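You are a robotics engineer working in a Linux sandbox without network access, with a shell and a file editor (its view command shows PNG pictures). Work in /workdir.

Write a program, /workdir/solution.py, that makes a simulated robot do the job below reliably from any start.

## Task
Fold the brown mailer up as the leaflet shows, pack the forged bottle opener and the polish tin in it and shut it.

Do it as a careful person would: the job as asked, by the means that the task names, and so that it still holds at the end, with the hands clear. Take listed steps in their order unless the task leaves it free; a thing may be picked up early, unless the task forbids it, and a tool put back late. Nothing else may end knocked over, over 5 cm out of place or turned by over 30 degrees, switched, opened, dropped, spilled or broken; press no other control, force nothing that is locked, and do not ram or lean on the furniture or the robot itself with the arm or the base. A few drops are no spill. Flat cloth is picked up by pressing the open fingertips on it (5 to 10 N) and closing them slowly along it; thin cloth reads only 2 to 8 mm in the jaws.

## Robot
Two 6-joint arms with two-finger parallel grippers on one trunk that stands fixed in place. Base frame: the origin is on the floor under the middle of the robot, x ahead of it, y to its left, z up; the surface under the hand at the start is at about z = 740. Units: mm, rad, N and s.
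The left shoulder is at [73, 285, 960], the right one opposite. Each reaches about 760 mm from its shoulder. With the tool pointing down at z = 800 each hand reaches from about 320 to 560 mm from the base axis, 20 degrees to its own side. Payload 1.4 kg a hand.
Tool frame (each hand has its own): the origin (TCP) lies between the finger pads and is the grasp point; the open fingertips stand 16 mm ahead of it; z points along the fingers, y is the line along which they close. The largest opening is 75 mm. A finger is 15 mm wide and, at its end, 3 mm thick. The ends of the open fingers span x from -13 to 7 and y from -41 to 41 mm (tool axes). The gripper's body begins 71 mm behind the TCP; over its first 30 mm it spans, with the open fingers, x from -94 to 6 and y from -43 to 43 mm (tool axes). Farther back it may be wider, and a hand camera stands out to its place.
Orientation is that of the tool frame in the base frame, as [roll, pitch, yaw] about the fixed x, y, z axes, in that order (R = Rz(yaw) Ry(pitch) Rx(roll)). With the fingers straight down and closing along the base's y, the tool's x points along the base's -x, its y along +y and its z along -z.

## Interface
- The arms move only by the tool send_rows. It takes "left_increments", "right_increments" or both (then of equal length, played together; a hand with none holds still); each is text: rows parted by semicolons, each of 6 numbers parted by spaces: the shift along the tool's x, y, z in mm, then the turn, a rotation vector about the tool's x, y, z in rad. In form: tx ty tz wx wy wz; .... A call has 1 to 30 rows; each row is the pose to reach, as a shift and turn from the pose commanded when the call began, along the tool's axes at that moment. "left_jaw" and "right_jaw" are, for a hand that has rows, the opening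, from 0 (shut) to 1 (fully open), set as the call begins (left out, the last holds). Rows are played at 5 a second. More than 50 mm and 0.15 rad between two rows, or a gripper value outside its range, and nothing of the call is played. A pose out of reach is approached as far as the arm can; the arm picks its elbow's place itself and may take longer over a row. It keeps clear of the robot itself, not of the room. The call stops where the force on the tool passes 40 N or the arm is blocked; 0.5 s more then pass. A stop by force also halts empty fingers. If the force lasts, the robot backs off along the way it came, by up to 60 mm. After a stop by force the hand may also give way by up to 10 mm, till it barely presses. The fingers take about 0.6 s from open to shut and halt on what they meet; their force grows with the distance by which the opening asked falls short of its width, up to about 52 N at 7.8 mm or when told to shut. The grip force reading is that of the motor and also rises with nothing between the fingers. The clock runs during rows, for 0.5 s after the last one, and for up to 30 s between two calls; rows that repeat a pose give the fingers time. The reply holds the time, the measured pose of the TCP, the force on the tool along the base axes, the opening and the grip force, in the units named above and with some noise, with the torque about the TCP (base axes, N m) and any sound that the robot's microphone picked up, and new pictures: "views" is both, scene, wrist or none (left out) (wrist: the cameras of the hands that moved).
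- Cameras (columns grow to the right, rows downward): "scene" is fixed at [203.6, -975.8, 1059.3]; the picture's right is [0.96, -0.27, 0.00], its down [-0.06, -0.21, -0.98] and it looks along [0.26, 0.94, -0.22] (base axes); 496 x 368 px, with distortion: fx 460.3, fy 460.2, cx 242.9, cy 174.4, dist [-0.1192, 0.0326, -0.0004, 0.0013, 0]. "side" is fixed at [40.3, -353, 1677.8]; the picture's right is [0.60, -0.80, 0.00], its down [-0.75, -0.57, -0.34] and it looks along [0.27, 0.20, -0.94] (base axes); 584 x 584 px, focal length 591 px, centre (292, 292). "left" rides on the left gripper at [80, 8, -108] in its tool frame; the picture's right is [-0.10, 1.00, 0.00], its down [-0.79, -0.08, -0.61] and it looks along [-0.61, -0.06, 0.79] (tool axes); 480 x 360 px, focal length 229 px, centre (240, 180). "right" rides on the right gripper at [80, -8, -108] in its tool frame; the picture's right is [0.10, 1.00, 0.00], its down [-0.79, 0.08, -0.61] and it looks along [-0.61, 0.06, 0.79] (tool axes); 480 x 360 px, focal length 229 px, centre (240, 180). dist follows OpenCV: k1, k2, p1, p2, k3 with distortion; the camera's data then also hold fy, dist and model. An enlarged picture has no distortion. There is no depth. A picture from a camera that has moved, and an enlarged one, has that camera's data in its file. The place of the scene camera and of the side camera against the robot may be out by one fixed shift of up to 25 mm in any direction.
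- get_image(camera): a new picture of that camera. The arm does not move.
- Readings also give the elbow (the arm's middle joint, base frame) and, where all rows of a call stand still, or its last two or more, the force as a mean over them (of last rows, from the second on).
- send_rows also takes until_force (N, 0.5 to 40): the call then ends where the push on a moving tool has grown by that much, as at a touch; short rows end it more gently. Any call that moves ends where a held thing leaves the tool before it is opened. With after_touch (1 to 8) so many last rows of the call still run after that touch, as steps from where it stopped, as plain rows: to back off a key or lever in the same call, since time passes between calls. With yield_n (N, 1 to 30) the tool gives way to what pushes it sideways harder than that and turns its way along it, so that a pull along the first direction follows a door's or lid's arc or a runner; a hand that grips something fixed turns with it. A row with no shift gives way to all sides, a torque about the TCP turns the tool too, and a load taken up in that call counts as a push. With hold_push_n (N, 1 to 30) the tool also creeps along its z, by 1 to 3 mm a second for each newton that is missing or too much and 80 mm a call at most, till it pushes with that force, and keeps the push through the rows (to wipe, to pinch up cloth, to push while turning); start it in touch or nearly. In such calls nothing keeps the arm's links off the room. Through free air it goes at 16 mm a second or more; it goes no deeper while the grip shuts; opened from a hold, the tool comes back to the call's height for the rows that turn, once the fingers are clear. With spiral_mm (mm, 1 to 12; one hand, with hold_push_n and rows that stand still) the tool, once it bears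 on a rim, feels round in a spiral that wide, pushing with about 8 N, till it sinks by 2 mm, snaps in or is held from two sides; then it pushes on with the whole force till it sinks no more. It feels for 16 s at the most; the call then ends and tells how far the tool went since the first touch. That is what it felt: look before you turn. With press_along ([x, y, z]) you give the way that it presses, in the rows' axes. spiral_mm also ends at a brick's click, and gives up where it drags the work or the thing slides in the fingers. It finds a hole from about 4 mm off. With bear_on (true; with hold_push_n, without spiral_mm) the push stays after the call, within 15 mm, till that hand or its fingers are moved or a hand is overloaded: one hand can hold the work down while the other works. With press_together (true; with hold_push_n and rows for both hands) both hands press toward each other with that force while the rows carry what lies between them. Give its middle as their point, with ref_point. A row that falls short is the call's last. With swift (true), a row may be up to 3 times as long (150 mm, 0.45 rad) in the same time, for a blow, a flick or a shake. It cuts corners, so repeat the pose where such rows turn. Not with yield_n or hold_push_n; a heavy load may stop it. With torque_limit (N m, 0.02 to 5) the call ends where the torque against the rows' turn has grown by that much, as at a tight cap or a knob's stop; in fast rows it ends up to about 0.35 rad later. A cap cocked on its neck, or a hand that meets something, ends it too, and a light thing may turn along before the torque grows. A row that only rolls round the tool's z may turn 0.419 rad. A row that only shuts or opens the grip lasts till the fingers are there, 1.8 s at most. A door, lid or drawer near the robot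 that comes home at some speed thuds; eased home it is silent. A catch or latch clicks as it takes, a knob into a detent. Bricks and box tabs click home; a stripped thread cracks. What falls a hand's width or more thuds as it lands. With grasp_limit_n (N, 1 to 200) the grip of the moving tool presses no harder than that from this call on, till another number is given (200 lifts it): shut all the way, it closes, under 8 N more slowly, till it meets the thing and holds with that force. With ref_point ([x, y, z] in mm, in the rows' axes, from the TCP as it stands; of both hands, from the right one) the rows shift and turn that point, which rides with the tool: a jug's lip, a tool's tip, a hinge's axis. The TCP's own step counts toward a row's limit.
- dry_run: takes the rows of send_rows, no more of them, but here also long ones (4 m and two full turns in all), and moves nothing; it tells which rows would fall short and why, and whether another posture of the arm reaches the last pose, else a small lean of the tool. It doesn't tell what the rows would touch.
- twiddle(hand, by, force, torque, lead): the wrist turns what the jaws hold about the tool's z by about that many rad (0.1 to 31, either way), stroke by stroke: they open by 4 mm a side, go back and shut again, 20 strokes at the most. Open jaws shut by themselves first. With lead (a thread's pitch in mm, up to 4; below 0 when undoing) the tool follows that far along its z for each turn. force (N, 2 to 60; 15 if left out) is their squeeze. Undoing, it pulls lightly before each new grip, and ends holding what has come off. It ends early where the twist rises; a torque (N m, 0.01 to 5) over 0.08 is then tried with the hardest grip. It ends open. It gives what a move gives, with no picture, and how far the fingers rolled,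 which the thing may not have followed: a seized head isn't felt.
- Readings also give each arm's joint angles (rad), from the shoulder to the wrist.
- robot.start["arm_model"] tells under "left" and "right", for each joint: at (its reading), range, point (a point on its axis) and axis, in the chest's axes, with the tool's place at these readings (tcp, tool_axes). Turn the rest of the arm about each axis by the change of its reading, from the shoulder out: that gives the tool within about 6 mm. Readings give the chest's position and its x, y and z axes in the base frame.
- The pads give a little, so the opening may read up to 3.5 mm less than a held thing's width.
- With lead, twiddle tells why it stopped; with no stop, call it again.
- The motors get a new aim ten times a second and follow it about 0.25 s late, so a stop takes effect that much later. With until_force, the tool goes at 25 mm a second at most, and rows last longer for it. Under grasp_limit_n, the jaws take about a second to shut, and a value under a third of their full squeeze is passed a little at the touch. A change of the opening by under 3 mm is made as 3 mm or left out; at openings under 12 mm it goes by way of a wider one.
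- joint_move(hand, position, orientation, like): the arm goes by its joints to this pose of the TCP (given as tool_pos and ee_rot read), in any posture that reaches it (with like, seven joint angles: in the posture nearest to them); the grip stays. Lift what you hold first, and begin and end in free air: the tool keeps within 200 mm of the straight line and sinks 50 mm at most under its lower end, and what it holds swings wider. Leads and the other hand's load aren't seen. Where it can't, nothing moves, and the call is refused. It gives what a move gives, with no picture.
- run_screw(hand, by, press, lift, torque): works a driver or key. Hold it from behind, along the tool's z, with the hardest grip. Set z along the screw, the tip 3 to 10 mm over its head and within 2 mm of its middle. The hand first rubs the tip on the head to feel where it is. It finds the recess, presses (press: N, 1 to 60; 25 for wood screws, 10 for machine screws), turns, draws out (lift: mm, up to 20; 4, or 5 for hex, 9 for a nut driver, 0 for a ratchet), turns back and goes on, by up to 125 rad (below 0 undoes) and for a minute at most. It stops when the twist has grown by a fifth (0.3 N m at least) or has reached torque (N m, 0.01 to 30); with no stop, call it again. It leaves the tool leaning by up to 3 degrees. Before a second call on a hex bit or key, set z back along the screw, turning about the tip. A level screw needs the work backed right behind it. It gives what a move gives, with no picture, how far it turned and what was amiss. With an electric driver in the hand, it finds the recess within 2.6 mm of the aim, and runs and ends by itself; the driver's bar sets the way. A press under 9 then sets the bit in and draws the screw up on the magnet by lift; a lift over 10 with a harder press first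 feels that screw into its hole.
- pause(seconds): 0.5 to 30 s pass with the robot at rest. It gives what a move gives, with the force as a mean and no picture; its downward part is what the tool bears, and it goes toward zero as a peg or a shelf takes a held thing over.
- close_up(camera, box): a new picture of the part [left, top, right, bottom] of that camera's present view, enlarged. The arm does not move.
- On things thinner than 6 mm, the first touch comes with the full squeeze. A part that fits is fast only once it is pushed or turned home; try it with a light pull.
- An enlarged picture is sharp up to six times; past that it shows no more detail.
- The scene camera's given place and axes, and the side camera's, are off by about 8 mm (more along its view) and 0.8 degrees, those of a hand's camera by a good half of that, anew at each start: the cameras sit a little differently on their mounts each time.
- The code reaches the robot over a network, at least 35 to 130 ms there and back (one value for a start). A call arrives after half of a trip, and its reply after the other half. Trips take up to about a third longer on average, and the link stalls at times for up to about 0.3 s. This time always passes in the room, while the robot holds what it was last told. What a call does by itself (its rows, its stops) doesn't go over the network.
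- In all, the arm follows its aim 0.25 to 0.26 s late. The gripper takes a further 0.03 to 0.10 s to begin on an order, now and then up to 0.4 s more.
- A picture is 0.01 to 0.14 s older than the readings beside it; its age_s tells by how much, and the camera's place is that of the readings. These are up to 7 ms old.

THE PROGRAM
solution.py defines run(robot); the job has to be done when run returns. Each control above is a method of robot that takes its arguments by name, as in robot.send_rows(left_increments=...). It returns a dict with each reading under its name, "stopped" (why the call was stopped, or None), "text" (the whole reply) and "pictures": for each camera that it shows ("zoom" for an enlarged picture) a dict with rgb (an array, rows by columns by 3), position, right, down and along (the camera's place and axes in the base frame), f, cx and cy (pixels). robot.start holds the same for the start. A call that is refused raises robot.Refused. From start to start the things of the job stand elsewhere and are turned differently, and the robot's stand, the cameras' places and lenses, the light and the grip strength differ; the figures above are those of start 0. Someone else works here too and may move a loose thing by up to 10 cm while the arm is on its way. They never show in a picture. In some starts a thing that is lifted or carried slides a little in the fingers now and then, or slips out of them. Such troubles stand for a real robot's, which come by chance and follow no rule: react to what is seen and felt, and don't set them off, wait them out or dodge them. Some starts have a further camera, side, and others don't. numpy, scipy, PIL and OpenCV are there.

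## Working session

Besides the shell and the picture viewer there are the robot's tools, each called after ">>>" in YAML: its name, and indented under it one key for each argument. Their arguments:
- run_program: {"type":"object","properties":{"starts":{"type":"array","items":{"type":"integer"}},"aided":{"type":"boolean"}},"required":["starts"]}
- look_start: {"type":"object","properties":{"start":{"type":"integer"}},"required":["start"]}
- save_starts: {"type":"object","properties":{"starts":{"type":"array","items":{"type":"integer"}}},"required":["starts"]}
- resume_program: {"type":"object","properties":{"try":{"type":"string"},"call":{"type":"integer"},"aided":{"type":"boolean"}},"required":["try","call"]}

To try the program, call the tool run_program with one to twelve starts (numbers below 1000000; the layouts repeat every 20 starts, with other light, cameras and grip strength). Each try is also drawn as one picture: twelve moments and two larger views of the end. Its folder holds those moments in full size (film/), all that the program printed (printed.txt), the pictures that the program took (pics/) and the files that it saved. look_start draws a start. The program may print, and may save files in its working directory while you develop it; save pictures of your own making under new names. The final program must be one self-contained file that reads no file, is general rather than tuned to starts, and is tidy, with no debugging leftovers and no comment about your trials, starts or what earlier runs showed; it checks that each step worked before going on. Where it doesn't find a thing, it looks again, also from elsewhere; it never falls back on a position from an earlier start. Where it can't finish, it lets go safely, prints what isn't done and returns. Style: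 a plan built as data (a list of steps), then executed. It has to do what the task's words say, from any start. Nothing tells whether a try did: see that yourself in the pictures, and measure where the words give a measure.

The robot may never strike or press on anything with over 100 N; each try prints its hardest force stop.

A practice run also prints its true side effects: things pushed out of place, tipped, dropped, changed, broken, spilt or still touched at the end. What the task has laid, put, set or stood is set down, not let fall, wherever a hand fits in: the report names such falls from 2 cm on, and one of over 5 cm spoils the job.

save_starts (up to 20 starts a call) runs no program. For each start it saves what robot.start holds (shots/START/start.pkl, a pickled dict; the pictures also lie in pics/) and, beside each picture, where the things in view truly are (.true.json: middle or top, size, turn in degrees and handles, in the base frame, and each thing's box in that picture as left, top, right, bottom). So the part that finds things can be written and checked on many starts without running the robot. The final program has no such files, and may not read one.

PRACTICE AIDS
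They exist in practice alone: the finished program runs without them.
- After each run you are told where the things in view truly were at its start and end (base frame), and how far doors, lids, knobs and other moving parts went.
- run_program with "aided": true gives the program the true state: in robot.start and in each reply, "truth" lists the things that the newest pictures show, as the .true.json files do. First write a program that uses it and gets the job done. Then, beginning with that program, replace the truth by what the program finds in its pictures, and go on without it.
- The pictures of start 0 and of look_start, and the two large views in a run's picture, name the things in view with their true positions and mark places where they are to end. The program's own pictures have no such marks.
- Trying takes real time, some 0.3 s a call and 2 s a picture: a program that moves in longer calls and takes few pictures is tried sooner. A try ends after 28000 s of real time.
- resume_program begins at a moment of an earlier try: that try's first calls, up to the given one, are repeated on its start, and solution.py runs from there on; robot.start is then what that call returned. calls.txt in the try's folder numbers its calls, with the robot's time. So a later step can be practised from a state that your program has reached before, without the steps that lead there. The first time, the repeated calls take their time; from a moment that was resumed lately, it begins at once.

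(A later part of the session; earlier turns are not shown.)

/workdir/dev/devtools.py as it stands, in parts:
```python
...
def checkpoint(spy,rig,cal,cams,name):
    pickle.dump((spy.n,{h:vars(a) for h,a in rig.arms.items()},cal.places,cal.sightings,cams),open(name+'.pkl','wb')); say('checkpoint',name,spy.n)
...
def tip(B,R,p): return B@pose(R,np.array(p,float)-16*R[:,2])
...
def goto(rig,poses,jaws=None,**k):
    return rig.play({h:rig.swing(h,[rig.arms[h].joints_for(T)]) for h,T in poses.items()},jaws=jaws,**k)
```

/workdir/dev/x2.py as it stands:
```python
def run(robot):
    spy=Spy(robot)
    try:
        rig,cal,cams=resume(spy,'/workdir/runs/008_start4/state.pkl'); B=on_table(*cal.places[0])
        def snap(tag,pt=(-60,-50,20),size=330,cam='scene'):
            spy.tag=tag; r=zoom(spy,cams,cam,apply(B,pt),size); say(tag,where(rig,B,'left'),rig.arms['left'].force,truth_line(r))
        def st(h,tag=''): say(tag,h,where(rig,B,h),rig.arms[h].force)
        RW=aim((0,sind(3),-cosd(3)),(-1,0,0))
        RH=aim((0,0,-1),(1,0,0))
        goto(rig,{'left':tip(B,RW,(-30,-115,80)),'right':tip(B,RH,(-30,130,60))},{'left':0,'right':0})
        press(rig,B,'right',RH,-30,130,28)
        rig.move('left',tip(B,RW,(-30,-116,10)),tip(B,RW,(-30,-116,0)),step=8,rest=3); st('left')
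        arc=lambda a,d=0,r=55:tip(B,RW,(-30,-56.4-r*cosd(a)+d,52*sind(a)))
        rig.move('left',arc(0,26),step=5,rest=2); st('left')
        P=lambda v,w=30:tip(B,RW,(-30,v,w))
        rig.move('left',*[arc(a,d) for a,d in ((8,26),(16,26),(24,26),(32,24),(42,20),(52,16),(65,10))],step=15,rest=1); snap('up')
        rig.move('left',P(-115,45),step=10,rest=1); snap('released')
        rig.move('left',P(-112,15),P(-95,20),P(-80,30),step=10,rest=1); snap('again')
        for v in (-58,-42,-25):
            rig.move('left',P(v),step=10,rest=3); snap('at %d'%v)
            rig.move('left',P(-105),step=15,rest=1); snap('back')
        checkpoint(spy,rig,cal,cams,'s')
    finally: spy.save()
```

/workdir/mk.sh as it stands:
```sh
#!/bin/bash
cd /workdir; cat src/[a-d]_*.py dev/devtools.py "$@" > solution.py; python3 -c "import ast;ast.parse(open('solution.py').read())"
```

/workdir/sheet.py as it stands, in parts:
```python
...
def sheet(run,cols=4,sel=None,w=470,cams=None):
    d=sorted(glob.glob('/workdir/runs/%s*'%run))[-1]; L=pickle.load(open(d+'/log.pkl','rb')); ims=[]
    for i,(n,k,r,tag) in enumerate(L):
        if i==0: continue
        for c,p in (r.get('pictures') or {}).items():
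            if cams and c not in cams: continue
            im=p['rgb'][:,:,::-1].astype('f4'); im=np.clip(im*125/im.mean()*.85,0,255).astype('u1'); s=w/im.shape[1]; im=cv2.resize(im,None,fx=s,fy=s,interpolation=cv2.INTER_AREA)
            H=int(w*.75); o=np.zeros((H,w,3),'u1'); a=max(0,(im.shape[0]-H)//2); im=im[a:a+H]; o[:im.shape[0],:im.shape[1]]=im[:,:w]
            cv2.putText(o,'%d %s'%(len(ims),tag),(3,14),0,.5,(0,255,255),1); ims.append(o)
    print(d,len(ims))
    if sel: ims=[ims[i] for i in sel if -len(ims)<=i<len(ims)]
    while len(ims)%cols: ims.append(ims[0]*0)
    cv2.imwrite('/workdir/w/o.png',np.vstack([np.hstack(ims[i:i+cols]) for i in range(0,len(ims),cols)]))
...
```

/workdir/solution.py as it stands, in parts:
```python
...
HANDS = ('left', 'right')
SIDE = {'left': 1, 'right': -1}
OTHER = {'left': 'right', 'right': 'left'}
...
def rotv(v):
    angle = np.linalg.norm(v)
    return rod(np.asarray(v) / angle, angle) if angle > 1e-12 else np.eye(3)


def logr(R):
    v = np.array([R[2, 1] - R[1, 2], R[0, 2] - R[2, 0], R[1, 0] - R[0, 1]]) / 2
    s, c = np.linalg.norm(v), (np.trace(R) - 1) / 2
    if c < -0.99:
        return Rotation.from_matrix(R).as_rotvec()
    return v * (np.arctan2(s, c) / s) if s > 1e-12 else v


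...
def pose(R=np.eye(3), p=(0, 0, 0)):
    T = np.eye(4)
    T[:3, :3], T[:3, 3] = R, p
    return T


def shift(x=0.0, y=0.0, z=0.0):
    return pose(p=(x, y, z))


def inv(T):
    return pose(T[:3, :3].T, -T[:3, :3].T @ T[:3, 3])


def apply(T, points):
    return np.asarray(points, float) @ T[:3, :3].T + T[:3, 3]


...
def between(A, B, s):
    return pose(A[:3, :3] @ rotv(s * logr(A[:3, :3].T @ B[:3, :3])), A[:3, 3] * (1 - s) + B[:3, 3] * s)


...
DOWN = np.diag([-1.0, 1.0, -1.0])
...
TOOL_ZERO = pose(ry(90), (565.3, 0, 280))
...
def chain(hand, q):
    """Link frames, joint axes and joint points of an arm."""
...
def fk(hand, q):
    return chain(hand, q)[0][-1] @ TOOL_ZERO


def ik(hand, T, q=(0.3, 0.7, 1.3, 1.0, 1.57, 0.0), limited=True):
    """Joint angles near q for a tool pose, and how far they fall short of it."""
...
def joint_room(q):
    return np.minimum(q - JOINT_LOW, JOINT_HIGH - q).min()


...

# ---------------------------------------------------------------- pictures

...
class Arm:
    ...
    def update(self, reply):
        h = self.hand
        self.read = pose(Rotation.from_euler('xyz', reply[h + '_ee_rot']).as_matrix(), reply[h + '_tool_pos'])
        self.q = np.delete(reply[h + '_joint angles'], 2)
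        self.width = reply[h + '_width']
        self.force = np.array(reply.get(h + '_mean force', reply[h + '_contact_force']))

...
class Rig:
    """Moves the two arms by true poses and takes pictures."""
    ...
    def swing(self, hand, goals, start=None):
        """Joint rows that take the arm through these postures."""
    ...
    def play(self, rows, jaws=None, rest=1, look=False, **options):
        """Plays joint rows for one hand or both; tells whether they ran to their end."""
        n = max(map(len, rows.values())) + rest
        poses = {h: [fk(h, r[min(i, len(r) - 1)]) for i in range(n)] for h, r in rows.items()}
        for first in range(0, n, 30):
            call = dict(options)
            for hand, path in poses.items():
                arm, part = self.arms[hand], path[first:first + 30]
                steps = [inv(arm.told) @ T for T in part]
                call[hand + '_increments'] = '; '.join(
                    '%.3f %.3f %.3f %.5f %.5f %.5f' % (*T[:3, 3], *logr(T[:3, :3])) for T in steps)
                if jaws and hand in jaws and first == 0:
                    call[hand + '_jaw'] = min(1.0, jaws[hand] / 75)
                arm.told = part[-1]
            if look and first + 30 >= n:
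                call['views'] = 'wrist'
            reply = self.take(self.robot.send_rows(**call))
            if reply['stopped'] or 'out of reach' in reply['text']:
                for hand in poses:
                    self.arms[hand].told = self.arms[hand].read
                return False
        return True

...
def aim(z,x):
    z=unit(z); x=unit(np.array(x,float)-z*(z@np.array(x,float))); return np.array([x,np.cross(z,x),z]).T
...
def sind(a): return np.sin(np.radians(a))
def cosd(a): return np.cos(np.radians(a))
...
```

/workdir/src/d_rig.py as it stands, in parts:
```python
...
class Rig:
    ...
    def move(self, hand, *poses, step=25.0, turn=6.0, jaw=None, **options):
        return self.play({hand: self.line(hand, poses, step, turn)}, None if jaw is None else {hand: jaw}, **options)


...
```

```bash
cd /workdir && cat > dev/mock.py <<'E'
"""Kinematic stand-in for the robot: lints a dev program for reach and clearances."""
import sys,pickle,glob,runpy,os,numpy as np
from scipy.spatial.transform import Rotation
G=runpy.run_path('/workdir/solution.py'); globals().update({k:v for k,v in G.items() if not k.startswith('__')})
exec(open('/workdir/dev/shapes.py').read())
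class Mock:
    class Refused(Exception): pass
    def __init__(s,r):
        s.q={h:np.delete(r[h+'_joint angles'],2) for h in HANDS}; s.T={h:fk(h,s.q[h]) for h in HANDS}; s.w={h:r[h+'_width'] for h in HANDS}; s.pics=r.get('pictures') or {}; s.n=0; s.t=0; s.start=s.reply()
    def reply(s):
        r={'stopped':None,'text':'','pictures':{},'t':s.t}
        for h in HANDS:
            r.update({h+'_tool_pos':s.T[h][:3,3],h+'_ee_rot':Rotation.from_matrix(s.T[h][:3,:3]).as_euler('xyz'),h+'_joint angles':np.insert(s.q[h],2,0),h+'_width':s.w[h],h+'_contact_force':[0,0,40],h+'_finger_force':0})
        return r
    def send_rows(s,**k):
        s.n+=1; rows={h:[np.array(x.split(),float) for x in k[h+'_increments'].split(';')] for h in HANDS if h+'_increments' in k}
        T0=dict(s.T); worst={}
        for h in rows:
            if h+'_jaw' in k: s.w[h]=k[h+'_jaw']*75
        for i in range(len(next(iter(rows.values())))):
            s.t+=.2
            for h in rows:
                T=T0[h]@pose(rotv(rows[h][i][3:]),rows[h][i][:3]); d=inv(s.T[h])@T
                if np.linalg.norm(d[:3,3])>50 or np.linalg.norm(logr(d[:3,:3]))>.15: print(s.n,'ROW TOO LONG',h,i)
                s.T[h]=T; s.q[h],e=ik(h,T,s.q[h])
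                if e>1: worst['reach '+h]=-e
            S={h:spheres(h,s.q[h],s.w[h]) for h in HANDS}
            for name,d in [('arms',gap(S['left'],S['right']))]+[('plate '+h,plate_gap(S[h])) for h in rows]:
                if d<12: worst[name]=min(worst.get(name,99),round(d))
        s.t+=.6
        if worst: print('call',s.n,worst,{h:s.T[h][:3,3].round() for h in rows})
        return s.reply()
    def __getattr__(s,n): return lambda **k:s.reply()
d=sorted(glob.glob('/workdir/runs/%s*'%sys.argv[1]))[-1]; L=pickle.load(open(d+'/log.pkl','rb'))
os.makedirs('/tmp/m',exist_ok=True); os.chdir('/tmp/m')
if os.path.exists('say.txt'): os.remove('say.txt')
m=Mock(L[int(sys.argv[2])][2]); run(m); print('ok',m.n,'calls',round(m.t),'s')
E
cat > dev/shapes.py <<'E'
def hand_spheres(width):
    w=width/2; S=[]
    for s in (1,-1):
        S+=[(x,s*(w+1),13,3) for x in (-4,4)]+[(x,s*(w+3),0,4.5) for x in (-17,-7,3)]+[(x,s*(w+6),-17,7) for x in (-30,-15,0)]+[(x,s*(w+13),-42,13) for x in (-50,-28,-6)]
    S+=[(x,y,-69,11) for x in np.linspace(-83,-4,5) for y in np.linspace(-35,35,5)]
    S+=[(-44,0,z,32) for z in (-105,-135,-166)]
    S+=[(x,0,z,r) for x,z,r in ((0,-100,12),(25,-104,12),(50,-108,12),(72,-112,16),(90,-117,18))]
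    return np.array(S,float)
def spheres(h,q,width):
    frames,axes,points=chain(h,q); T=frames[-1]@TOOL_ZERO; H=hand_spheres(width)
    S=[np.c_[apply(T,H[:,:3]),H[:,3]]]
    for a,b,r,n in ((points[1],points[2],42,6),(points[2],apply(frames[2],(140,0,324)),42,3),(apply(frames[2],(140,0,324)),points[3],32,7),(points[3],points[4],38,3)):
        S.append(np.c_[np.linspace(a,b,n),np.full(n,r)])
    return np.vstack(S)
def gap(A,B): return (np.linalg.norm(A[:,None,:3]-B[None,:,:3],axis=2)-A[:,None,3]-B[None,:,3]).min()
def plate_gap(S):
    S=S[S[:,2]<960]
    return (np.hypot(np.maximum(S[:,0]-150,0),np.maximum(np.abs(S[:,2]-873)-20,0))-S[:,3]).min()
E
cat > dev/x3.py <<'E'
exec(open('/workdir/dev/shapes.py').read())
def run(robot):
    rig=Rig(robot); rng=np.random.default_rng(0); out=[]
    def rand(h,p):
        while True:
            a=rng.uniform(0,45); d=rng.uniform(-np.pi,np.pi); y=rng.uniform(-np.pi,np.pi)
            z=np.array([sind(a)*np.cos(d),sind(a)*np.sin(d),-cosd(a)])
            if z[0]<-.2 or z[1]*SIDE[h]>.2: continue
            R=aim(z,(np.cos(y),np.sin(y),0)); T=pose(R,p)
            q,e=ik(h,T)
            if e<.1 and joint_room(q)>.2: return T
    def text(h,Ts): return '; '.join('%.3f %.3f %.3f %.5f %.5f %.5f'%(*T[:3,3],*logr(T[:3,:3])) for T in [inv(rig.arms[h].told)@T for T in Ts])
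    rig.play({h:rig.swing(h,[ik(h,pose(DOWN,(330,200*s,850)))[0]]) for h,s in SIDE.items()},jaws={'left':0,'right':0})
    for i in range(110):
        if i<70:
            A={h:rand(h,(rng.uniform(290,400),0,rng.uniform(770,850))) for h in HANDS}
            P={h:[shift(0,SIDE[h]*y,0)@A[h] for y in np.arange(130,-10,-5)] for h in HANDS}
        else:
            A=rand('left',(380,rng.uniform(0,200),rng.uniform(760,820)))
            P={'left':[shift(-x,0,0)@A for x in np.arange(0,240,8)]}
        try: r=robot.dry_run(**{h+'_increments':text(h,p) for h,p in P.items()}); out.append((P,r['text']))
        except robot.Refused as e: out.append((P,'REFUSED '+str(e)))
    pickle.dump(out,open('dry.pkl','wb'))
E
./mk.sh dev/x3.py
```

```text
(no output)
```

>>> run_program:
  starts: [4]
  aided: true

```text
start 4: the program ran to its end; ended at 8 s after 111 calls; force stops 0; side effects: none; picture: runs/017_start4/film.png
truly, at the start (base frame, mm): brown mailer middle [350.0, -43.0, 741.0], turned -95.0 degrees; forged bottle opener middle [582.0, -356.0, 750.0], turned -98.0 degrees; brown mailer inside top [354.0, -43.0, 743.0], turned -95.0 degrees; polish tin middle [524.0, 154.0, 750.0], turned -44.0 degrees; brown mailer left inner wall middle [365.0, 141.0, 741.0], turned to 0.0 degrees (shut 90.0, open 0.0); brown mailer right inner wall middle [335.0, -227.0, 741.0], turned to 0.0 degrees (shut 90.0, open 0.0); brown mailer left wall top middle [362.0, 111.0, 741.0], turned to 0.0 degrees (shut 90.0, open 0.0); brown mailer right wall top middle [337.0, -197.0, 741.0], turned to 0.0 degrees (shut 90.0, open 0.0); brown mailer left front ear middle [278.0, 83.0, 741.0], turned to -0.0 degrees (shut 90.0, open 0.0); brown mailer left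 outer wall middle [360.0, 82.0, 741.0], turned to -0.0 degrees (shut 90.0, open 0.0); brown mailer right front ear middle [259.0, -156.0, 741.0], turned to -0.0 degrees (shut 90.0, open 0.0); brown mailer right outer wall middle [340.0, -168.0, 741.0], turned to -0.0 degrees (shut 90.0, open 0.0); brown mailer left back ear middle [441.0, 70.0, 741.0], turned to 0.0 degrees (shut 90.0, open 0.0)
truly, at the end (base frame, mm): brown mailer middle [350.0, -43.0, 741.0], turned -95.0 degrees; forged bottle opener middle [582.0, -356.0, 750.0], turned -98.0 degrees; brown mailer inside top [354.0, -43.0, 743.0], turned -95.0 degrees; polish tin middle [524.0, 154.0, 750.0], turned -44.0 degrees; brown mailer right wall top middle [337.0, -197.0, 741.0], turned to 0.0 degrees (shut 90.0, open 0.0); brown mailer right inner wall middle [335.0, -227.0, 741.0], turned to 0.0 degrees (shut 90.0, open 0.0); brown mailer right outer wall middle [340.0, -168.0, 741.0], turned to -0.0 degrees (shut 90.0, open 0.0); brown mailer left inner wall middle [365.0, 141.0, 741.0], turned to 0.0 degrees (shut 90.0, open 0.0); brown mailer right front ear middle [259.0, -156.0, 741.0], turned to -0.0 degrees (shut 90.0, open 0.0); brown mailer left wall top middle [362.0, 111.0, 741.0], turned to 0.0 degrees (shut 90.0, open 0.0); brown mailer right back ear middle [422.0, -169.0, 741.0], turned to 0.0 degrees (shut 90.0, open 0.0); brown mailer left outer wall middle [360.0, 82.0, 741.0], turned to -0.0 degrees (shut 90.0, open 0.0); brown mailer left front ear middle [278.0, 83.0, 741.0], turned to -0.0 degrees (shut 90.0, open 0.0); brown mailer left back ear middle [441.0, 70.0, 741.0], turned to 0.0 degrees (shut 90.0, open 0.0); brown mailer front wall middle [267.0, -36.0, 741.0],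 turned to 0.0 degrees (shut 90.0, open 0.0); brown mailer right lid wing middle [506.0, -162.0, 741.0], turned to 0.0 degrees (shut 90.0, open 0.0)
truly, parts that move: brown mailer left inner wall turns from 90 (shut) to 0 (open) degrees: 0 at the start, 0 to 0 on the way, 0 at the end; brown mailer right inner wall turns from 90 (shut) to 0 (open) degrees: 0 at the start, 0 to 0 on the way, 0 at the end; brown mailer left wall top turns from 90 (shut) to 0 (open) degrees: 0 at the start, 0 to 0 on the way, 0 at the end; brown mailer right wall top turns from 90 (shut) to 0 (open) degrees: 0 at the start, 0 to 0 on the way, 0 at the end; brown mailer left front ear turns from 90 (shut) to 0 (open) degrees: -0 at the start, -0 to -0 on the way, -0 at the end; brown mailer left outer wall turns from 90 (shut) to 0 (open) degrees: -0 at the start, -0 to -0 on the way, -0 at the end; brown mailer right front ear turns from 90 (shut) to 0 (open) degrees: -0 at the start, -0 to -0 on the way, -0 at the end; brown mailer right outer wall turns from 90 (shut) to 0 (open) degrees: -0 at the start, -0 to -0 on the way, -0 at the end
```

```bash
cd /workdir && python3 - <<'E'
import pickle
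o=pickle.load(open('runs/017_start4/dry.pkl','rb'))
for i in (0,1,75): print(o[i][1][:900]); print()
E
```

```text
left hand would fall short: row 16 (row 16: the arm would meet the other arm; short by 4.0 mm and 0.0 rad; another posture of the arm reaches the last pose)

every row is in reach

left hand would fall short: row 27, 28, 29, 30 (row 27: the arm would meet the robot's body; short by 8.0 mm and 0.0 rad; no clear posture reaches the last pose from here)
```

```bash
cd /workdir && cat > w/dry.py <<'E'
import pickle,re,runpy,numpy as np
G=runpy.run_path('solution.py'); globals().update({k:v for k,v in G.items() if not k.startswith('__')})
exec(open('dev/shapes.py').read())
o=pickle.load(open('runs/017_start4/dry.pkl','rb'))
A=[];Bp=[];free=[]
for i,(P,t) in enumerate(o):
    m=re.search(r'row (\d+): the arm would meet (the other arm|the robot.s body)',t)
    n=len(P['left'])
    if not m:
        if 'every' in t:
            S={h:spheres(h,ik(h,P[h][-1])[0],0) for h in P}
            free.append((len(P),round(gap(S['left'],S['right']) if len(P)==2 else plate_gap(S['left']))))
        continue
    k=int(m.group(1))-1
    if k==0: continue
    S={h:spheres(h,ik(h,between(P[h][k-1],P[h][k],.5))[0],0) for h in P}
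    if len(P)==2 and 'other' in m.group(2):
        D=np.linalg.norm(S['left'][:,None,:3]-S['right'][None,:,:3],axis=2)-S['left'][:,None,3]-S['right'][None,:,3]
        A.append((round(D.min()),*map(int,np.unravel_index(D.argmin(),D.shape))))
    elif len(P)==1:
        s=S['left']; d=np.hypot(np.maximum(s[:,0]-150,0),np.maximum(np.abs(s[:,2]-873)-20,0))-s[:,3]+(s[:,2]>960)*999
        Bp.append((round(d.min()),int(d.argmin()),int(s[d.argmin(),2])))
print(sorted(A));print(sorted(Bp));print(sorted(free))
E
python3 w/dry.py
```

```text
[(-24, 47, 26), (-21, 47, 46), (-19, 25, 54), (-18, 37, 42), (-16, 54, 48), (-15, 54, 48), (-8, 18, 41), (3, 31, 7), (4, 22, 10), (5, 54, 54), (7, 42, 23), (9, 42, 32), (26, 26, 48), (28, 54, 53), (40, 25, 26), (44, 26, 26), (45, 25, 26), (51, 26, 22), (57, 23, 26), (58, 26, 26)]
[(-18, 54, 870), (-18, 54, 873), (-18, 54, 875), (-18, 54, 888), (-18, 54, 890), (-18, 54, 892), (-12, 52, 892), (-11, 22, 879), (-11, 42, 886), (-11, 42, 890), (-10, 54, 871), (-9, 52, 896), (-8, 46, 872), (-8, 51, 897), (-8, 73, 917), (-4, 42, 883), (0, 42, 886), (1, 42, 877), (1, 53, 910), (3, 51, 907), (4, 51, 902), (5, 54, 845), (6, 51, 911), (6, 54, 868), (8, 54, 837), (8, 54, 862), (10, 42, 839), (10, 73, 912), (11, 54, 830), (11, 54, 860), (12, 73, 922), (15, 48, 916), (17, 42, 835), (19, 22, 835), (19, 54, 871), (25, 55, 960)]
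[(2, -68), (2, -54), (2, -54), (2, -53), (2, -49), (2, -48), (2, -41), (2, -41), (2, -40), (2, -40), (2, -39), (2, -38), (2, -38), (2, -37), (2, -36), (2, -35), (2, -34), (2, -33), (2, -32), (2, -32), (2, -28), (2, -28), (2, -24), (2, -20), (2, -20), (2, -18), (2, -17), (2, -17), (2, -16), (2, -16), (2, -15), (2, -15), (2, -15), (2, -15), (2, -13), (2, -13), (2, -13), (2, -11), (2, -6), (2, -6), (2, -2), (2, 4), (2, 4), (2, 6), (2, 9), (2, 16), (2, 22), (2, 24), (2, 26)]
```

```bash
cd /workdir && cat > w/dry.py <<'E'
import pickle,re,runpy,numpy as np
G=runpy.run_path('solution.py'); globals().update({k:v for k,v in G.items() if not k.startswith('__')})
exec(open('dev/shapes.py').read())
o=pickle.load(open('runs/017_start4/dry.pkl','rb'))
A=[];rows=[]
now={h:spheres(h,ik(h,pose(DOWN,(330,200*s,850)))[0],0) for h,s in SIDE.items()}
for i,(P,t) in enumerate(o):
    if len(P)==2:
        for h in HANDS:
            m=re.search(h+r' hand would fall short[^\n]*?row (\d+): the arm would meet the other arm',t)
            if m and int(m.group(1))>1:
                k=int(m.group(1))-1; a=spheres(h,ik(h,between(P[h][k-1],P[h][k],.5))[0],0); b=now[OTHER[h]]
                D=np.linalg.norm(a[:,None,:3]-b[None,:,:3],axis=2)-a[:,None,3]-b[None,:,3]
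                A.append((round(D.min()),*map(int,np.unravel_index(D.argmin(),D.shape))))
        continue
    m=re.search(r'row (\d+): the arm would meet the robot.s body',t)
    if m and int(m.group(1))>1:
        k=int(m.group(1))-1; T=between(P['left'][k-1],P['left'][k],.5); rows.append((T,ik('left',T)[0]))
print(sorted(A))
from scipy.optimize import least_squares
def gaps(x):
    out=[]
    for T,q in rows:
        s=spheres('left',q,0); s[49-3+3:,3]+=0
        s[53:55,3]+=x[3]; s[50:53,3]+=x[4]; s[47:50,3]+=x[5]; s[70:,3]+=x[6]
        s=s[list(range(55))+list(range(64,74))]
        dx=s[:,0]-x[0]; dz=np.maximum(x[1]-s[:,2],s[:,2]-x[2])
        d=np.hypot(np.maximum(dx,0),np.maximum(dz,0))+np.minimum(np.maximum(dx,dz),0)-s[:,3]; out.append((d.min(),d.argmin()))
    return np.array(out)
best=None
for z0,z1 in ((853,893),(800,900),(870,920),(820,930),(700,900)):
    f=least_squares(lambda x:np.r_[gaps(x)[:,0],x[3:]*.05],[150,z0,z1,0,0,0,0],loss='soft_l1',f_scale=3)
    print(f.x.round(),round(f.cost))
    if best is None or f.cost<best.cost: best=f
print([(round(d),int(k)) for d,k in gaps(best.x)])
E
python3 w/dry.py
```

```text
[(83, 54, 46), (94, 22, 41), (102, 54, 46), (110, 22, 36), (123, 22, 41), (132, 26, 46), (133, 54, 46), (138, 22, 31), (143, 22, 26), (154, 26, 46), (157, 26, 26), (159, 54, 46), (160, 26, 46), (161, 73, 46), (163, 46, 42), (179, 22, 46), (181, 42, 46), (186, 22, 42), (186, 26, 37), (187, 54, 46)]
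[160. 728. 854.  -4.   5.   9.   0.] 133
[160. 710. 855.  -4.  -0.   0.  -0.] 137
[257. 884. 868.  -6.  -3. -23.  11.] 93
[160. 797. 854.  -4.   0.   9.   0.] 134
[160. 651. 854.  -4.  -0.   0.  27.] 132
[(1, 54), (-5, 64), (3, 51), (2, 64), (-3, 29), (-3, 34), (-3, 33), (0, 64), (-1, 51), (7, 19), (1, 26), (3, 42), (0, 42), (-3, 44), (1, 54), (0, 50), (-2, 42), (1, 47), (-1, 51), (2, 54), (1, 37), (5, 42), (-1, 47), (0, 51), (-3, 35), (-3, 46), (1, 64), (0, 52), (-1, 51), (0, 46), (-1, 54), (2, 46), (0, 64), (9, 22), (-3, 54), (0, 47)]
```

```bash
cd /workdir && cat > w/dry2.py <<'E'
import pickle,re,runpy,numpy as np
G=runpy.run_path('solution.py'); globals().update({k:v for k,v in G.items() if not k.startswith('__')})
exec(open('dev/shapes.py').read())
o=pickle.load(open('runs/017_start4/dry.pkl','rb'))
for i,(P,t) in enumerate(o[:40]):
    g=[round(gap(*[spheres(h,ik(h,P[h][k])[0],0) for h in HANDS])) for k in (0,7,14,21,27)]
    print(i,g,re.sub(r'hand would fall short: row|the arm would meet|another posture.*?pose','',t)[:130].replace('\n',' / '))
E
python3 w/dry2.py
```

```text
0 [134, 66, 8, -37, -47] left  16 (row 16:  the other arm; short by 4.0 mm and 0.0 rad; )
1 [173, 105, 42, -13, -17] every row is in reach
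2 [125, 75, 42, 20, 16] every row is in reach
3 [185, 127, 70, 14, -13] every row is in reach
4 [160, 94, 40, 0, -25] left  22 (row 22:  the other arm; short by 3.0 mm and 0.0 rad; )
5 [141, 73, 11, -19, -33] every row is in reach
6 [180, 110, 41, -22, -17] right  24 (row 24:  the other arm; short by 5.0 mm and 0.0 rad; )
7 [95, 29, -22, -48, -40] every row is in reach
8 [142, 93, 48, 33, 22] every row is in reach
9 [122, 53, -6, -50, -50] left  8 (row 8:  the other arm; short by 4.0 mm and 0.0 rad; )
10 [85, 16, -14, -67, -51] right  6 (row 6:  the other arm; short by 4.0 mm and 0.0 rad; )
11 [81, 36, -16, -56, -49] left  7 (row 7:  the other arm; short by 5.0 mm and 0.0 rad; )
12 [93, 34, -4, -18, -16] every row is in reach
13 [163, 102, 52, 3, -28] every row is in reach
14 [142, 83, 31, -31, -13] every row is in reach
15 [85, 22, -12, -34, -18] every row is in reach
16 [197, 133, 77, 17, -15] every row is in reach
17 [135, 71, 10, -34, -48] every row is in reach
18 [186, 120, 57, -6, -28] every row is in reach
19 [246, 181, 119, 57, 4] every row is in reach
20 [135, 83, 43, -13, -35] every row is in reach
21 [144, 79, 14, -13, -32] every row is in reach
22 [174, 116, 67, 16, -11] every row is in reach
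23 [173, 104, 37, -6, -13] every row is in reach
24 [121, 52, -9, -21, -53] every row is in reach
25 [118, 55, 15, -23, -39] left  20 (row 20:  the other arm; short by 4.0 mm and 0.0 rad; )
26 [110, 57, 23, 13, 4] every row is in reach
27 [130, 73, 33, -10, -34] every row is in reach
28 [117, 55, -6, -24, -32] every row is in reach
29 [152, 92, 38, -18, -17] every row is in reach
30 [123, 61, 12, -26, -15] every row is in reach
31 [105, 47, -4, -45, -54] every row is in reach
32 [230, 163, 98, 39, -6] every row is in reach
33 [123, 58, 7, -38, -59] left  12 (row 12:  the other arm; short by 5.0 mm and 0.0 rad; )
34 [80, 11, -15, -38, -36] every row is in reach
35 [97, 38, -16, -20, -12] left  25 (row 25:  the other arm; short by 7.0 mm and 0.0 rad; )
36 [177, 113, 56, -1, -40] every row is in reach
37 [128, 59, -11, -15, -2] every row is in reach
38 [70, 20, -46, -38, -43] left  3 (row 3:  the other arm; short by 4.0 mm and 0.0 rad; )
39 [192, 124, 61, 7, -21] left  27 (row 27:  the other arm; short by 4.0 mm and 0.0 rad; )
```

```bash
cd /workdir && python3 - <<'E'
s=open('dev/shapes.py').read()
s=s.replace("np.maximum(S[:,0]-150,0),np.maximum(np.abs(S[:,2]-873)-20,0)","np.maximum(S[:,0]-160,0),np.maximum(S[:,2]-856,0)")
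open('dev/shapes.py','w').write(s)
s=open('dev/x2.py').read()
s=s.replace("RH=aim((0,0,-1),(1,0,0))","RH=aim((-sind(10),sind(12),-1),(1,.2,0))")
s=s.replace("        checkpoint(spy","""        if spy.log[-1][2]['text']:
            exec(open('/workdir/dev/shapes.py').read(),globals()); rng=np.random.default_rng(1); out=[]
            rig.move('left',P(-105,120)); rig.move('right',tip(B,RH,(-30,130,120))); goto(rig,{'left':pose(DOWN,(330,250,880)),'right':pose(aim((.2,.3,-1),(-1,-.3,0)),(380,-20,860))})
            for i in range(50):
                while True:
                    a=rng.uniform(0,40); d=rng.uniform(-np.pi/2,0); y=rng.uniform(-np.pi,np.pi)
                    T=pose(aim((sind(a)*np.cos(d),sind(a)*np.sin(d),-cosd(a)),(np.cos(y),np.sin(y),0)),(rng.uniform(280,440),200,rng.uniform(800,900))); q,e=ik('left',T)
                    if e<.1 and joint_room(q)>.2: break
                Ts=[shift(0,-8*k,0)@T for k in range(30)]
                r=robot.dry_run(left_increments='; '.join('%.3f %.3f %.3f %.5f %.5f %.5f'%(*M[:3,3],*logr(M[:3,:3])) for M in [inv(rig.arms['left'].told)@M for M in Ts]))
                g=[round(gap(spheres('left',ik('left',M,q)[0],0),spheres('right',rig.arms['right'].q,0))) for M in Ts]
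                out.append((g,r['text']))
            pickle.dump(out,open('dry.pkl','wb'))
        checkpoint(spy""")
open('dev/x2.py','w').write(s)
E
./mk.sh dev/x2.py; python3 dev/mock.py 008 10
```

```text
call 1 {'arms': 5} {'left': array([230.,  -5., 838.]), 'right': array([478., -16., 821.])}
call 6 {'arms': 10} {'left': array([276.,  -8., 805.])}
call 9 {'arms': 9} {'left': array([287.,  -9., 787.])}
call 11 {'arms': -4} {'left': array([303., -10., 787.])}
call 12 {'arms': 7} {'left': array([239.,  -5., 787.])}
call 13 {'arms': -18} {'left': array([321., -11., 787.])}
call 14 {'arms': -7} {'left': array([239.,  -5., 787.])}
ok 14 calls 30 s
```

```bash
cd /workdir && sed -i 's/RH=aim((-sind(10),sind(12),-1),(1,.2,0))/RH=aim((-sind(25),sind(3),-1),(1,.3,0))/; s/-30,130/0,130/g' dev/x2.py && ./mk.sh dev/x2.py; python3 dev/mock.py 008 10
```

```text
ok 14 calls 30 s
```

>>> resume_program:
  try: "008_start4"
  call: 10
  aided: true

```text
start 4: the program ran to its end; ended at 76 s after 79 calls; force stops 0; side effects: none; picture: runs/018_start4/film.png
truly, at the start (base frame, mm): brown mailer middle [350.0, -43.0, 741.0], turned -95.0 degrees; forged bottle opener middle [582.0, -356.0, 750.0], turned -98.0 degrees; brown mailer inside top [354.0, -43.0, 743.0], turned -95.0 degrees; polish tin middle [524.0, 154.0, 750.0], turned -44.0 degrees; brown mailer left inner wall middle [365.0, 141.0, 741.0], turned to 0.0 degrees (shut 90.0, open 0.0); brown mailer right inner wall middle [335.0, -227.0, 741.0], turned to 0.0 degrees (shut 90.0, open 0.0); brown mailer left wall top middle [362.0, 111.0, 741.0], turned to 0.0 degrees (shut 90.0, open 0.0); brown mailer right wall top middle [337.0, -197.0, 741.0], turned to 0.0 degrees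 (shut 90.0, open 0.0); brown mailer left front ear middle [278.0, 83.0, 741.0], turned to -0.0 degrees (shut 90.0, open 0.0); brown mailer left outer wall middle [360.0, 82.0, 741.0], turned to -0.0 degrees (shut 90.0, open 0.0); brown mailer right front ear middle [259.0, -156.0, 741.0], turned to -0.0 degrees (shut 90.0, open 0.0); brown mailer right outer wall middle [340.0, -168.0, 741.0], turned to -0.0 degrees (shut 90.0, open 0.0); brown mailer left back ear middle [441.0, 70.0, 741.0], turned to 0.0 degrees (shut 90.0, open 0.0)
truly, at the end (base frame, mm): brown mailer middle [374.0, -46.0, 742.0], turned -96.0 degrees; forged bottle opener middle [582.0, -356.0, 750.0], turned -98.0 degrees; brown mailer inside top [378.0, -47.0, 743.0], turned -96.0 degrees; polish tin middle [524.0, 154.0, 750.0], turned -44.0 degrees; brown mailer back wall middle [457.0, -55.0, 741.0], turned to 0.0 degrees (shut 90.0, open 0.0); brown mailer front wall middle [292.0, -37.0, 742.0], turned to -0.0 degrees (shut 90.0, open 0.0); brown mailer left outer wall middle [387.0, 78.0, 742.0], turned to 0.0 degrees (shut 90.0, open 0.0); brown mailer left back ear middle [468.0, 64.0, 742.0], turned to 0.0 degrees (shut 90.0, open 0.0); brown mailer left wall top middle [390.0, 108.0, 742.0], turned to -0.0 degrees (shut 90.0, open 0.0); brown mailer left front ear middle [305.0, 81.0, 742.0], turned to 0.0 degrees (shut 90.0, open 0.0); brown mailer left inner wall middle [393.0, 137.0, 742.0], turned to -0.0 degrees (shut 90.0, open 0.0); brown mailer right outer wall middle [361.0, -170.0, 742.0], turned to -0.0 degrees (shut 90.0, open 0.0); brown mailer lid middle [538.0, -63.0, 742.0], turned to 0.0 degrees (shut 90.0, open 0.0); brown mailer right back ear middle [443.0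, -174.0, 742.0], turned to 0.0 degrees (shut 90.0, open 0.0); brown mailer right front ear middle [280.0, -157.0, 742.0], turned to 0.0 degrees (shut 90.0, open 0.0); brown mailer right wall top middle [358.0, -200.0, 742.0], turned to -0.0 degrees (shut 90.0, open 0.0)
truly, parts that move: brown mailer left inner wall turns from 90 (shut) to 0 (open) degrees: 0 at the start, 0 to 0 on the way, -0 at the end; brown mailer right inner wall turns from 90 (shut) to 0 (open) degrees: 0 at the start, 0 to 0 on the way, -0 at the end; brown mailer left wall top turns from 90 (shut) to 0 (open) degrees: 0 at the start, 0 to 0 on the way, -0 at the end; brown mailer right wall top turns from 90 (shut) to 0 (open) degrees: 0 at the start, 0 to 0 on the way, -0 at the end; brown mailer left front ear turns from 90 (shut) to 0 (open) degrees: -0 at the start, -0 to -0 on the way, 0 at the end; brown mailer left outer wall turns from 90 (shut) to 0 (open) degrees: -0 at the start, -0 to -0 on the way, 0 at the end; brown mailer right front ear turns from 90 (shut) to 0 (open) degrees: -0 at the start, -0 to -0 on the way, 0 at the end; brown mailer right outer wall turns from 90 (shut) to 0 (open) degrees: -0 at the start, -0 to -0 on the way, -0 at the end
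```

```bash
cd /workdir; cat runs/018*/say.txt; python3 - <<'E'
import pickle,re
o=pickle.load(open('runs/018_start4/dry.pkl','rb'))
print(sorted((g[int(m.group(1))-1],len(re.findall(r'\d+',t.split('(')[0]))) if (m:=re.search(r'row (\d+): the arm would meet the other',t)) else (min(g),0) for g,t in o))
E
```

```text
  !! 11 None ['left hand out of reach, approached as far as the arm can: row 4 (row 4: the arm would meet the other arm; short by 15.0 mm and 0.07 rad)', 'right hand out of reach, approached as far as the arm can: row 4 (row 4: the arm would meet the other arm; short by 7.0 mm and 0.052 rad)']
  !! 12 None ['right hand out of reach, approached as far as the arm can: row 1 (row 1: the arm would meet the other arm; short by 13.0 mm and 0.087 rad)']
  !! 13 None ['right hand out of reach, approached as far as the arm can: row 1 (row 1: the arm would meet the other arm; short by 6.0 mm and 0.035 rad)']
  !! 14 None ['right hand out of reach, approached as far as the arm can: row 1 (row 1: the arm would meet the other arm; short by 6.0 mm and 0.035 rad)']
  !! 15 None ['right hand out of reach, approached as far as the arm can: row 1 (row 1: the arm would meet the other arm; short by 5.0 mm and 0.035 rad)']
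  !! 16 None ['right hand out of reach, approached as far as the arm can: row 1 (row 1: the arm would meet the other arm; short by 6.0 mm and 0.035 rad)']
press right -21.0 [82.1 78.9 66.6] [-1.4 -0.6  0.3]
 left [ -30.8 -115.5    2.2] [ 0.3 -0.5  0.7]
 left [-30.2 -86.6   1.6] [-2.1  2.6  1.4]
up [-29.6 -70.9  46.1] [-0.2 -1.2 -2. ] [374.0, -46.0, 742.0] yaw -96 tilt 0 | 
released [ -30.2 -115.5   43.5] [ 1.8 -2.6  0.1] [374.0, -46.0, 742.0] yaw -96 tilt 0 | 
again [-29.2 -80.2  32.1] [-1.9  1.5  0.5] [374.0, -46.0, 742.0] yaw -96 tilt 0 | 
at -58 [-29.2 -58.6  31.6] [-2.2  2.7  0.8] [374.0, -46.0, 742.0] yaw -96 tilt 0 | 
back [ -30.5 -106.1   29.3] [ 1.3 -2.6 -1.8] [374.0, -46.0, 742.0] yaw -96 tilt 0 | 
at -42 [-29.4 -40.6  30.8] [-0.7  0.7  0.3] [374.0, -46.0, 742.0] yaw -96 tilt 0 | 
back [ -30.  -105.7   29.9] [-2.2  3.3  0.2] [374.0, -46.0, 742.0] yaw -96 tilt 0 | 
at -25 [-31.1 -26.3  30.6] [ 0.4 -0.8 -0.3] [374.0, -46.0, 742.0] yaw -96 tilt 0 | 
back [ -31.1 -104.5   30.5] [ 1.3 -2.7 -1.1] [374.0, -46.0, 742.0] yaw -96 tilt 0 | 
checkpoint s 39
[(-44, 0), (-42, 2), (-28, 0), (-20, 10), (-18, 3), (-18, 7), (-17, 0), (-17, 3), (-17, 9), (-16, 0), (-16, 6), (-15, 0), (-15, 11), (-15, 14), (-14, 1), (-14, 5), (-14, 8), (-13, 4), (-13, 12), (-11, 3), (-11, 7), (-10, 0), (-10, 4), (-10, 5), (-10, 12), (-9, 10), (-9, 11), (-8, 10), (-7, 7), (-5, 0), (-3, 7), (-2, 10), (-2, 12), (-2, 16), (0, 17), (1, 5), (1, 9), (1, 9), (2, 10), (6, 14), (8, 18), (9, 11), (11, 0), (11, 14), (15, 7), (26, 0), (31, 0), (32, 21), (36, 11), (46, 13)]
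```

```bash
cd /workdir && cat > w/dry3.py <<'E'
import pickle,re,runpy,numpy as np
G=runpy.run_path('solution.py'); globals().update({k:v for k,v in G.items() if not k.startswith('__')})
exec(open('dev/shapes.py').read())
L=pickle.load(open('runs/018_start4/log.pkl','rb')); o=pickle.load(open('runs/018_start4/dry.pkl','rb'))
def name(i): return 'finger' if i<22 else 'body' if i<47 else 'motor%d'%(i-47) if i<50 else 'cam%d'%(i-50) if i<55 else 'upper' if i<61 else 'elbow' if i<64 else 'fore%d'%(i-64) if i<71 else 'wrist%d'%(i-71)
def top(a,b):
    D=np.linalg.norm(a[:,None,:3]-b[None,:,:3],axis=2)-a[:,None,3]-b[None,:,3]; out={}
    for k in np.argsort(D,axis=None)[:60]:
        i,j=np.unravel_index(k,D.shape); out.setdefault(name(i).rstrip('0123456789')+'-'+name(j).rstrip('0123456789'),(name(i),name(j),round(D[i,j])))
    return list(out.values())[:3]
for n in (1,2,3):
    r=L[n][2]; print(top(*[spheres(h,np.delete(r[h+'_joint angles'],2),0) for h in HANDS]))
qr=np.delete(L[-1][2]['right_joint angles'],2); rng=np.random.default_rng(1); res=[]
for g,t in o:
    while True:
        a=rng.uniform(0,40); d=rng.uniform(-np.pi/2,0); y=rng.uniform(-np.pi,np.pi)
        T=pose(aim((sind(a)*np.cos(d),sind(a)*np.sin(d),-cosd(a)),(np.cos(y),np.sin(y),0)),(rng.uniform(280,440),200,rng.uniform(800,900))); q,e=ik('left',T)
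        if e<.1 and joint_room(q)>.2: break
    m=re.search(r'row (\d+): the arm would meet the other',t)
    if m:
        k=int(m.group(1))-1; res.append((g[k],k,top(spheres('left',ik('left',shift(0,-8*k,0)@T,q)[0],0),spheres('right',qr,0))))
for r in sorted(res)[::2]+sorted(res)[-4:]: print(r)
E
python3 w/dry3.py; ls runs/018_start4/film; python3 -c "
import cv2
a=cv2.imread('/workdir/runs/018_start4/film.png');print(a.shape)"
```

```text
[('body', 'body', 20), ('motor0', 'body', 54), ('body', 'motor0', 57)]
[('body', 'body', 20), ('motor0', 'body', 54), ('body', 'motor0', 57)]
[('body', 'body', 20), ('motor0', 'body', 54), ('body', 'motor0', 57)]
(-42, 28, [('motor0', 'cam3', -42), ('wrist2', 'cam4', 0), ('body', 'body', 6)])
(-18, 23, [('finger', 'body', -18), ('finger', 'finger', -13), ('body', 'motor0', -9)])
(-17, 21, [('cam4', 'cam1', -17), ('cam2', 'body', -16), ('body', 'finger', 4)])
(-16, 24, [('cam0', 'body', -16), ('body', 'body', -5), ('cam2', 'motor0', -5)])
(-15, 19, [('body', 'motor0', -15), ('body', 'body', -8), ('finger', 'body', -1)])
(-14, 25, [('cam3', 'cam3', -14), ('body', 'body', 0), ('body', 'finger', 12)])
(-13, 18, [('body', 'finger', -13), ('motor1', 'body', 9), ('motor0', 'finger', 12)])
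(-11, 23, [('body', 'finger', -11), ('body', 'body', -6), ('motor0', 'body', -5)])
(-10, 18, [('body', 'body', -10), ('motor0', 'body', 15), ('finger', 'body', 15)])
(-10, 26, [('body', 'finger', -10), ('finger', 'finger', -6), ('cam1', 'finger', -2)])
(-9, 20, [('cam2', 'body', -9), ('cam3', 'finger', 1), ('cam4', 'cam1', 5)])
(-7, 23, [('body', 'body', -7), ('body', 'finger', -4), ('finger', 'finger', 0)])
(-2, 14, [('motor0', 'body', -2), ('body', 'finger', 2), ('body', 'body', 15)])
(-2, 20, [('body', 'finger', -2), ('motor0', 'body', 3), ('body', 'body', 13)])
(1, 21, [('body', 'finger', 1), ('body', 'body', 1), ('motor0', 'body', 19)])
(1, 25, [('body', 'finger', 1), ('body', 'body', 4), ('motor0', 'body', 8)])
(6, 16, [('body', 'finger', 6), ('body', 'body', 6), ('motor0', 'body', 18)])
(9, 19, [('cam4', 'cam3', 9), ('cam1', 'body', 22), ('body', 'finger', 27)])
(15, 23, [('body', 'cam4', 15), ('body', 'motor1', 16), ('finger', 'cam1', 19)])
(36, 19, [('wrist2', 'cam4', 36), ('motor1', 'cam4', 37), ('body', 'cam4', 47)])
(15, 23, [('body', 'cam4', 15), ('body', 'motor1', 16), ('finger', 'cam1', 19)])
(32, 9, [('wrist2', 'body', 32), ('motor1', 'body', 36), ('body', 'finger', 37)])
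(36, 19, [('wrist2', 'cam4', 36), ('motor1', 'cam4', 37), ('body', 'cam4', 47)])
(46, 17, [('motor1', 'body', 46), ('body', 'finger', 48), ('wrist2', 'body', 48)])
00_30s.png
01_35s.png
02_35s.png
03_43s.png
04_49s.png
05_55s.png
06_55s.png
07_62s.png
08_68s.png
09_73s.png
10_73s.png
11_76s.png
(1000, 1280, 3)
```

```bash
cd /workdir && python3 - <<'E'
import pickle,cv2,runpy,numpy as np
G=runpy.run_path('solution.py'); globals().update({k:v for k,v in G.items() if not k.startswith('__')})
exec(open('dev/shapes.py').read())
ims=[]
for st in (4,9):
    r=pickle.load(open('shots/%d/start.pkl'%st,'rb')); p=r['pictures']['scene']
    im=cv2.resize(p['rgb'][:,:,::-1],None,fx=2,fy=2,interpolation=cv2.INTER_CUBIC).copy(); ims.append(im)
cv2.imwrite('w/o.png',np.vstack([i[:520,:900] for i in ims]))
print(cv2.imread('runs/018_start4/film/02_35s.png').shape)
E
```

```text
(400, 640, 3)
```

View /workdir/runs/018_start4/film/02_35s.png

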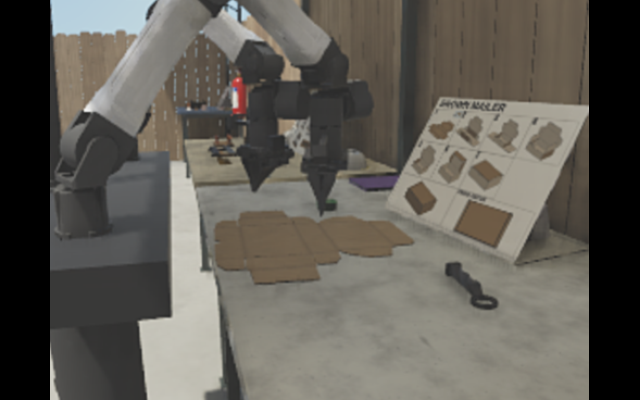

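```bash
cd /workdir && cat >> w/dry3.py <<'E'
print()
rng=np.random.default_rng(1); S=[]
for g,t in o:
    while True:
        a=rng.uniform(0,40); d=rng.uniform(-np.pi/2,0); y=rng.uniform(-np.pi,np.pi)
        T=pose(aim((sind(a)*np.cos(d),sind(a)*np.sin(d),-cosd(a)),(np.cos(y),np.sin(y),0)),(rng.uniform(280,440),200,rng.uniform(800,900))); q,e=ik('left',T)
        if e<.1 and joint_room(q)>.2: break
    m=re.search(r'row (\d+): the arm would meet the other',t); k=int(m.group(1))-1 if m else 29
    S.append((bool(m),ik('left',shift(0,-8*k,0)@T,q)[0]))
def sp(h,q,off):
    f,ax,p=chain(h,q); return np.vstack([spheres(h,q,0),np.r_[apply(f[3],(399,0,324+off)),30]])
for off in (-60,-40,30,45,60,75):
    print(off,sorted(round(gap(sp('left',q,off),sp('right',qr,off))) for m,q in S if m)[-8:],sorted(round(gap(sp('left',q,off),sp('right',qr,off))) for m,q in S if not m)[:5], round(gap(*[sp(h,np.delete(L[2][2][h+'_joint angles'],2),off) for h in HANDS])))
E
python3 w/dry3.py | tail -6
```

```text
-60 [6, 8, 9, 11, 15, 32, 36, 46] [-28, -24, -17, -16, -11] 20
-40 [6, 8, 9, 11, 15, 32, 36, 46] [-28, -24, -17, -16, -11] 20
30 [6, 7, 9, 11, 15, 19, 20, 34] [-28, -25, -17, -16, -11] 20
45 [6, 6, 8, 8, 9, 11, 15, 22] [-36, -28, -17, -16, -11] 20
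60 [1, 2, 5, 8, 9, 11, 12, 15] [-36, -28, -17, -17, -11] 14
75 [1, 1, 1, 1, 2, 4, 8, 11] [-33, -30, -24, -17, -11] 0
```

```bash
cd /workdir && python3 - <<'E'
s=open('dev/shapes.py').read()
s=s.replace("    return np.vstack(S)","    return np.vstack(S+[np.r_[apply(frames[3],(399,0,379)),30]])")
open('dev/shapes.py','w').write(s)
s=open('dev/mock.py').read().replace("if d<12:","if d<(24 if name=='arms' else 8):")
open('dev/mock.py','w').write(s)
s=open('dev/x2.py').read()
a=s.index("        if spy.log[-1]"); b=s.index("        checkpoint(spy")
s=s[:a]+s[b:]
s=s.replace("goto(rig,{'left':tip(B,RW,(-30,-115,80)),'right':tip(B,RH,(0,130,60))},{'left':0,'right':0})","goto(rig,{'left':tip(B,RW,(-130,-115,80))},{'left':0}); goto(rig,{'right':tip(B,RH,(0,130,60))},{'right':0}); goto(rig,{'left':tip(B,RW,(-30,-115,60))})")
open('dev/x2.py','w').write(s)
E
./mk.sh dev/x2.py; python3 dev/mock.py 008 10
```

```text
call 15 {'arms': 18} {'left': array([321., -11., 787.])}
ok 16 calls 34 s
```

>>> resume_program:
  try: "008_start4"
  call: 10
  aided: true

```text
start 4: the program ran to its end; ended at 69 s after 28 calls; force stops 0; side effects: wares box lid is still touched; picture: runs/019_start4/film.png
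truly, at the start (base frame, mm): brown mailer middle [350.0, -43.0, 741.0], turned -95.0 degrees; forged bottle opener middle [582.0, -356.0, 750.0], turned -98.0 degrees; brown mailer inside top [354.0, -43.0, 743.0], turned -95.0 degrees; polish tin middle [524.0, 154.0, 750.0], turned -44.0 degrees; brown mailer left inner wall middle [365.0, 141.0, 741.0], turned to 0.0 degrees (shut 90.0, open 0.0); brown mailer right inner wall middle [335.0, -227.0, 741.0], turned to 0.0 degrees (shut 90.0, open 0.0); brown mailer left wall top middle [362.0, 111.0, 741.0], turned to 0.0 degrees (shut 90.0, open 0.0); brown mailer right wall top middle [337.0, -197.0, 741.0], turned to 0.0 degrees (shut 90.0, open 0.0); brown mailer left front ear middle [278.0, 83.0, 741.0], turned to -0.0 degrees (shut 90.0, open 0.0); brown mailer left outer wall middle [360.0, 82.0, 741.0], turned to -0.0 degrees (shut 90.0, open 0.0); brown mailer right front ear middle [259.0, -156.0, 741.0], turned to -0.0 degrees (shut 90.0, open 0.0); brown mailer right outer wall middle [340.0, -168.0, 741.0], turned to -0.0 degrees (shut 90.0, open 0.0); brown mailer left back ear middle [441.0, 70.0, 741.0], turned to 0.0 degrees (shut 90.0, open 0.0)
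truly, at the end (base frame, mm): brown mailer middle [359.0, -38.0, 742.0], turned -95.0 degrees; forged bottle opener middle [582.0, -356.0, 750.0], turned -98.0 degrees; brown mailer inside top [363.0, -38.0, 743.0], turned -95.0 degrees; polish tin middle [524.0, 154.0, 750.0], turned -44.0 degrees; brown mailer lid middle [523.0, -54.0, 741.0], turned to 0.5 degrees (shut 90.0, open 0.0); brown mailer back wall middle [442.0, -46.0, 742.0], turned to -0.5 degrees (shut 90.0, open 0.0); brown mailer front wall middle [277.0, -30.0, 742.0], turned to 1.0 degrees (shut 90.0, open 0.0); brown mailer right lid wing middle [514.0, -160.0, 742.0], turned to 0.4 degrees (shut 90.0, open 0.0); brown mailer left front ear middle [289.0, 89.0, 742.0], turned to -0.1 degrees (shut 90.0, open 0.0); brown mailer tuck flap middle [600.0, -61.0, 741.0], turned to 0.0 degrees (shut 90.0, open 0.0); brown mailer left lid wing middle [534.0, 52.0, 742.0], turned to 0.2 degrees (shut 90.0, open 0.0); brown mailer right back ear middle [429.0, -165.0, 742.0], turned to 0.3 degrees (shut 90.0, open 0.0); brown mailer left back ear middle [452.0, 73.0, 742.0], turned to 0.1 degrees (shut 90.0, open 0.0); brown mailer right front ear middle [266.0, -149.0, 742.0], turned to -0.1 degrees (shut 90.0, open 0.0); brown mailer left outer wall middle [371.0, 86.0, 742.0], turned to -0.2 degrees (shut 90.0, open 0.0); brown mailer right outer wall middle [347.0, -162.0, 742.0], turned to -0.1 degrees (shut 90.0, open 0.0)
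truly, parts that move: brown mailer left inner wall turns from 90 (shut) to 0 (open) degrees: 0 at the start, 0 to 0 on the way, 0 at the end; brown mailer right inner wall turns from 90 (shut) to 0 (open) degrees: 0 at the start, 0 to 0 on the way, 0 at the end; brown mailer left wall top turns from 90 (shut) to 0 (open) degrees: 0 at the start, 0 to 0 on the way, 0 at the end; brown mailer right wall top turns from 90 (shut) to 0 (open) degrees: 0 at the start, 0 to 0 on the way, 0 at the end; brown mailer left front ear turns from 90 (shut) to 0 (open) degrees: -0 at the start, -0.1 to -0 on the way, -0.1 at the end; brown mailer left outer wall turns from 90 (shut) to 0 (open) degrees: -0 at the start, -0.2 to -0 on the way, -0.2 at the end; brown mailer right front ear turns from 90 (shut) to 0 (open) degrees: -0 at the start, -0.1 to -0 on the way, -0.1 at the end; brown mailer right outer wall turns from 90 (shut) to 0 (open) degrees: -0 at the start, -0.1 to -0 on the way, -0.1 at the end
```

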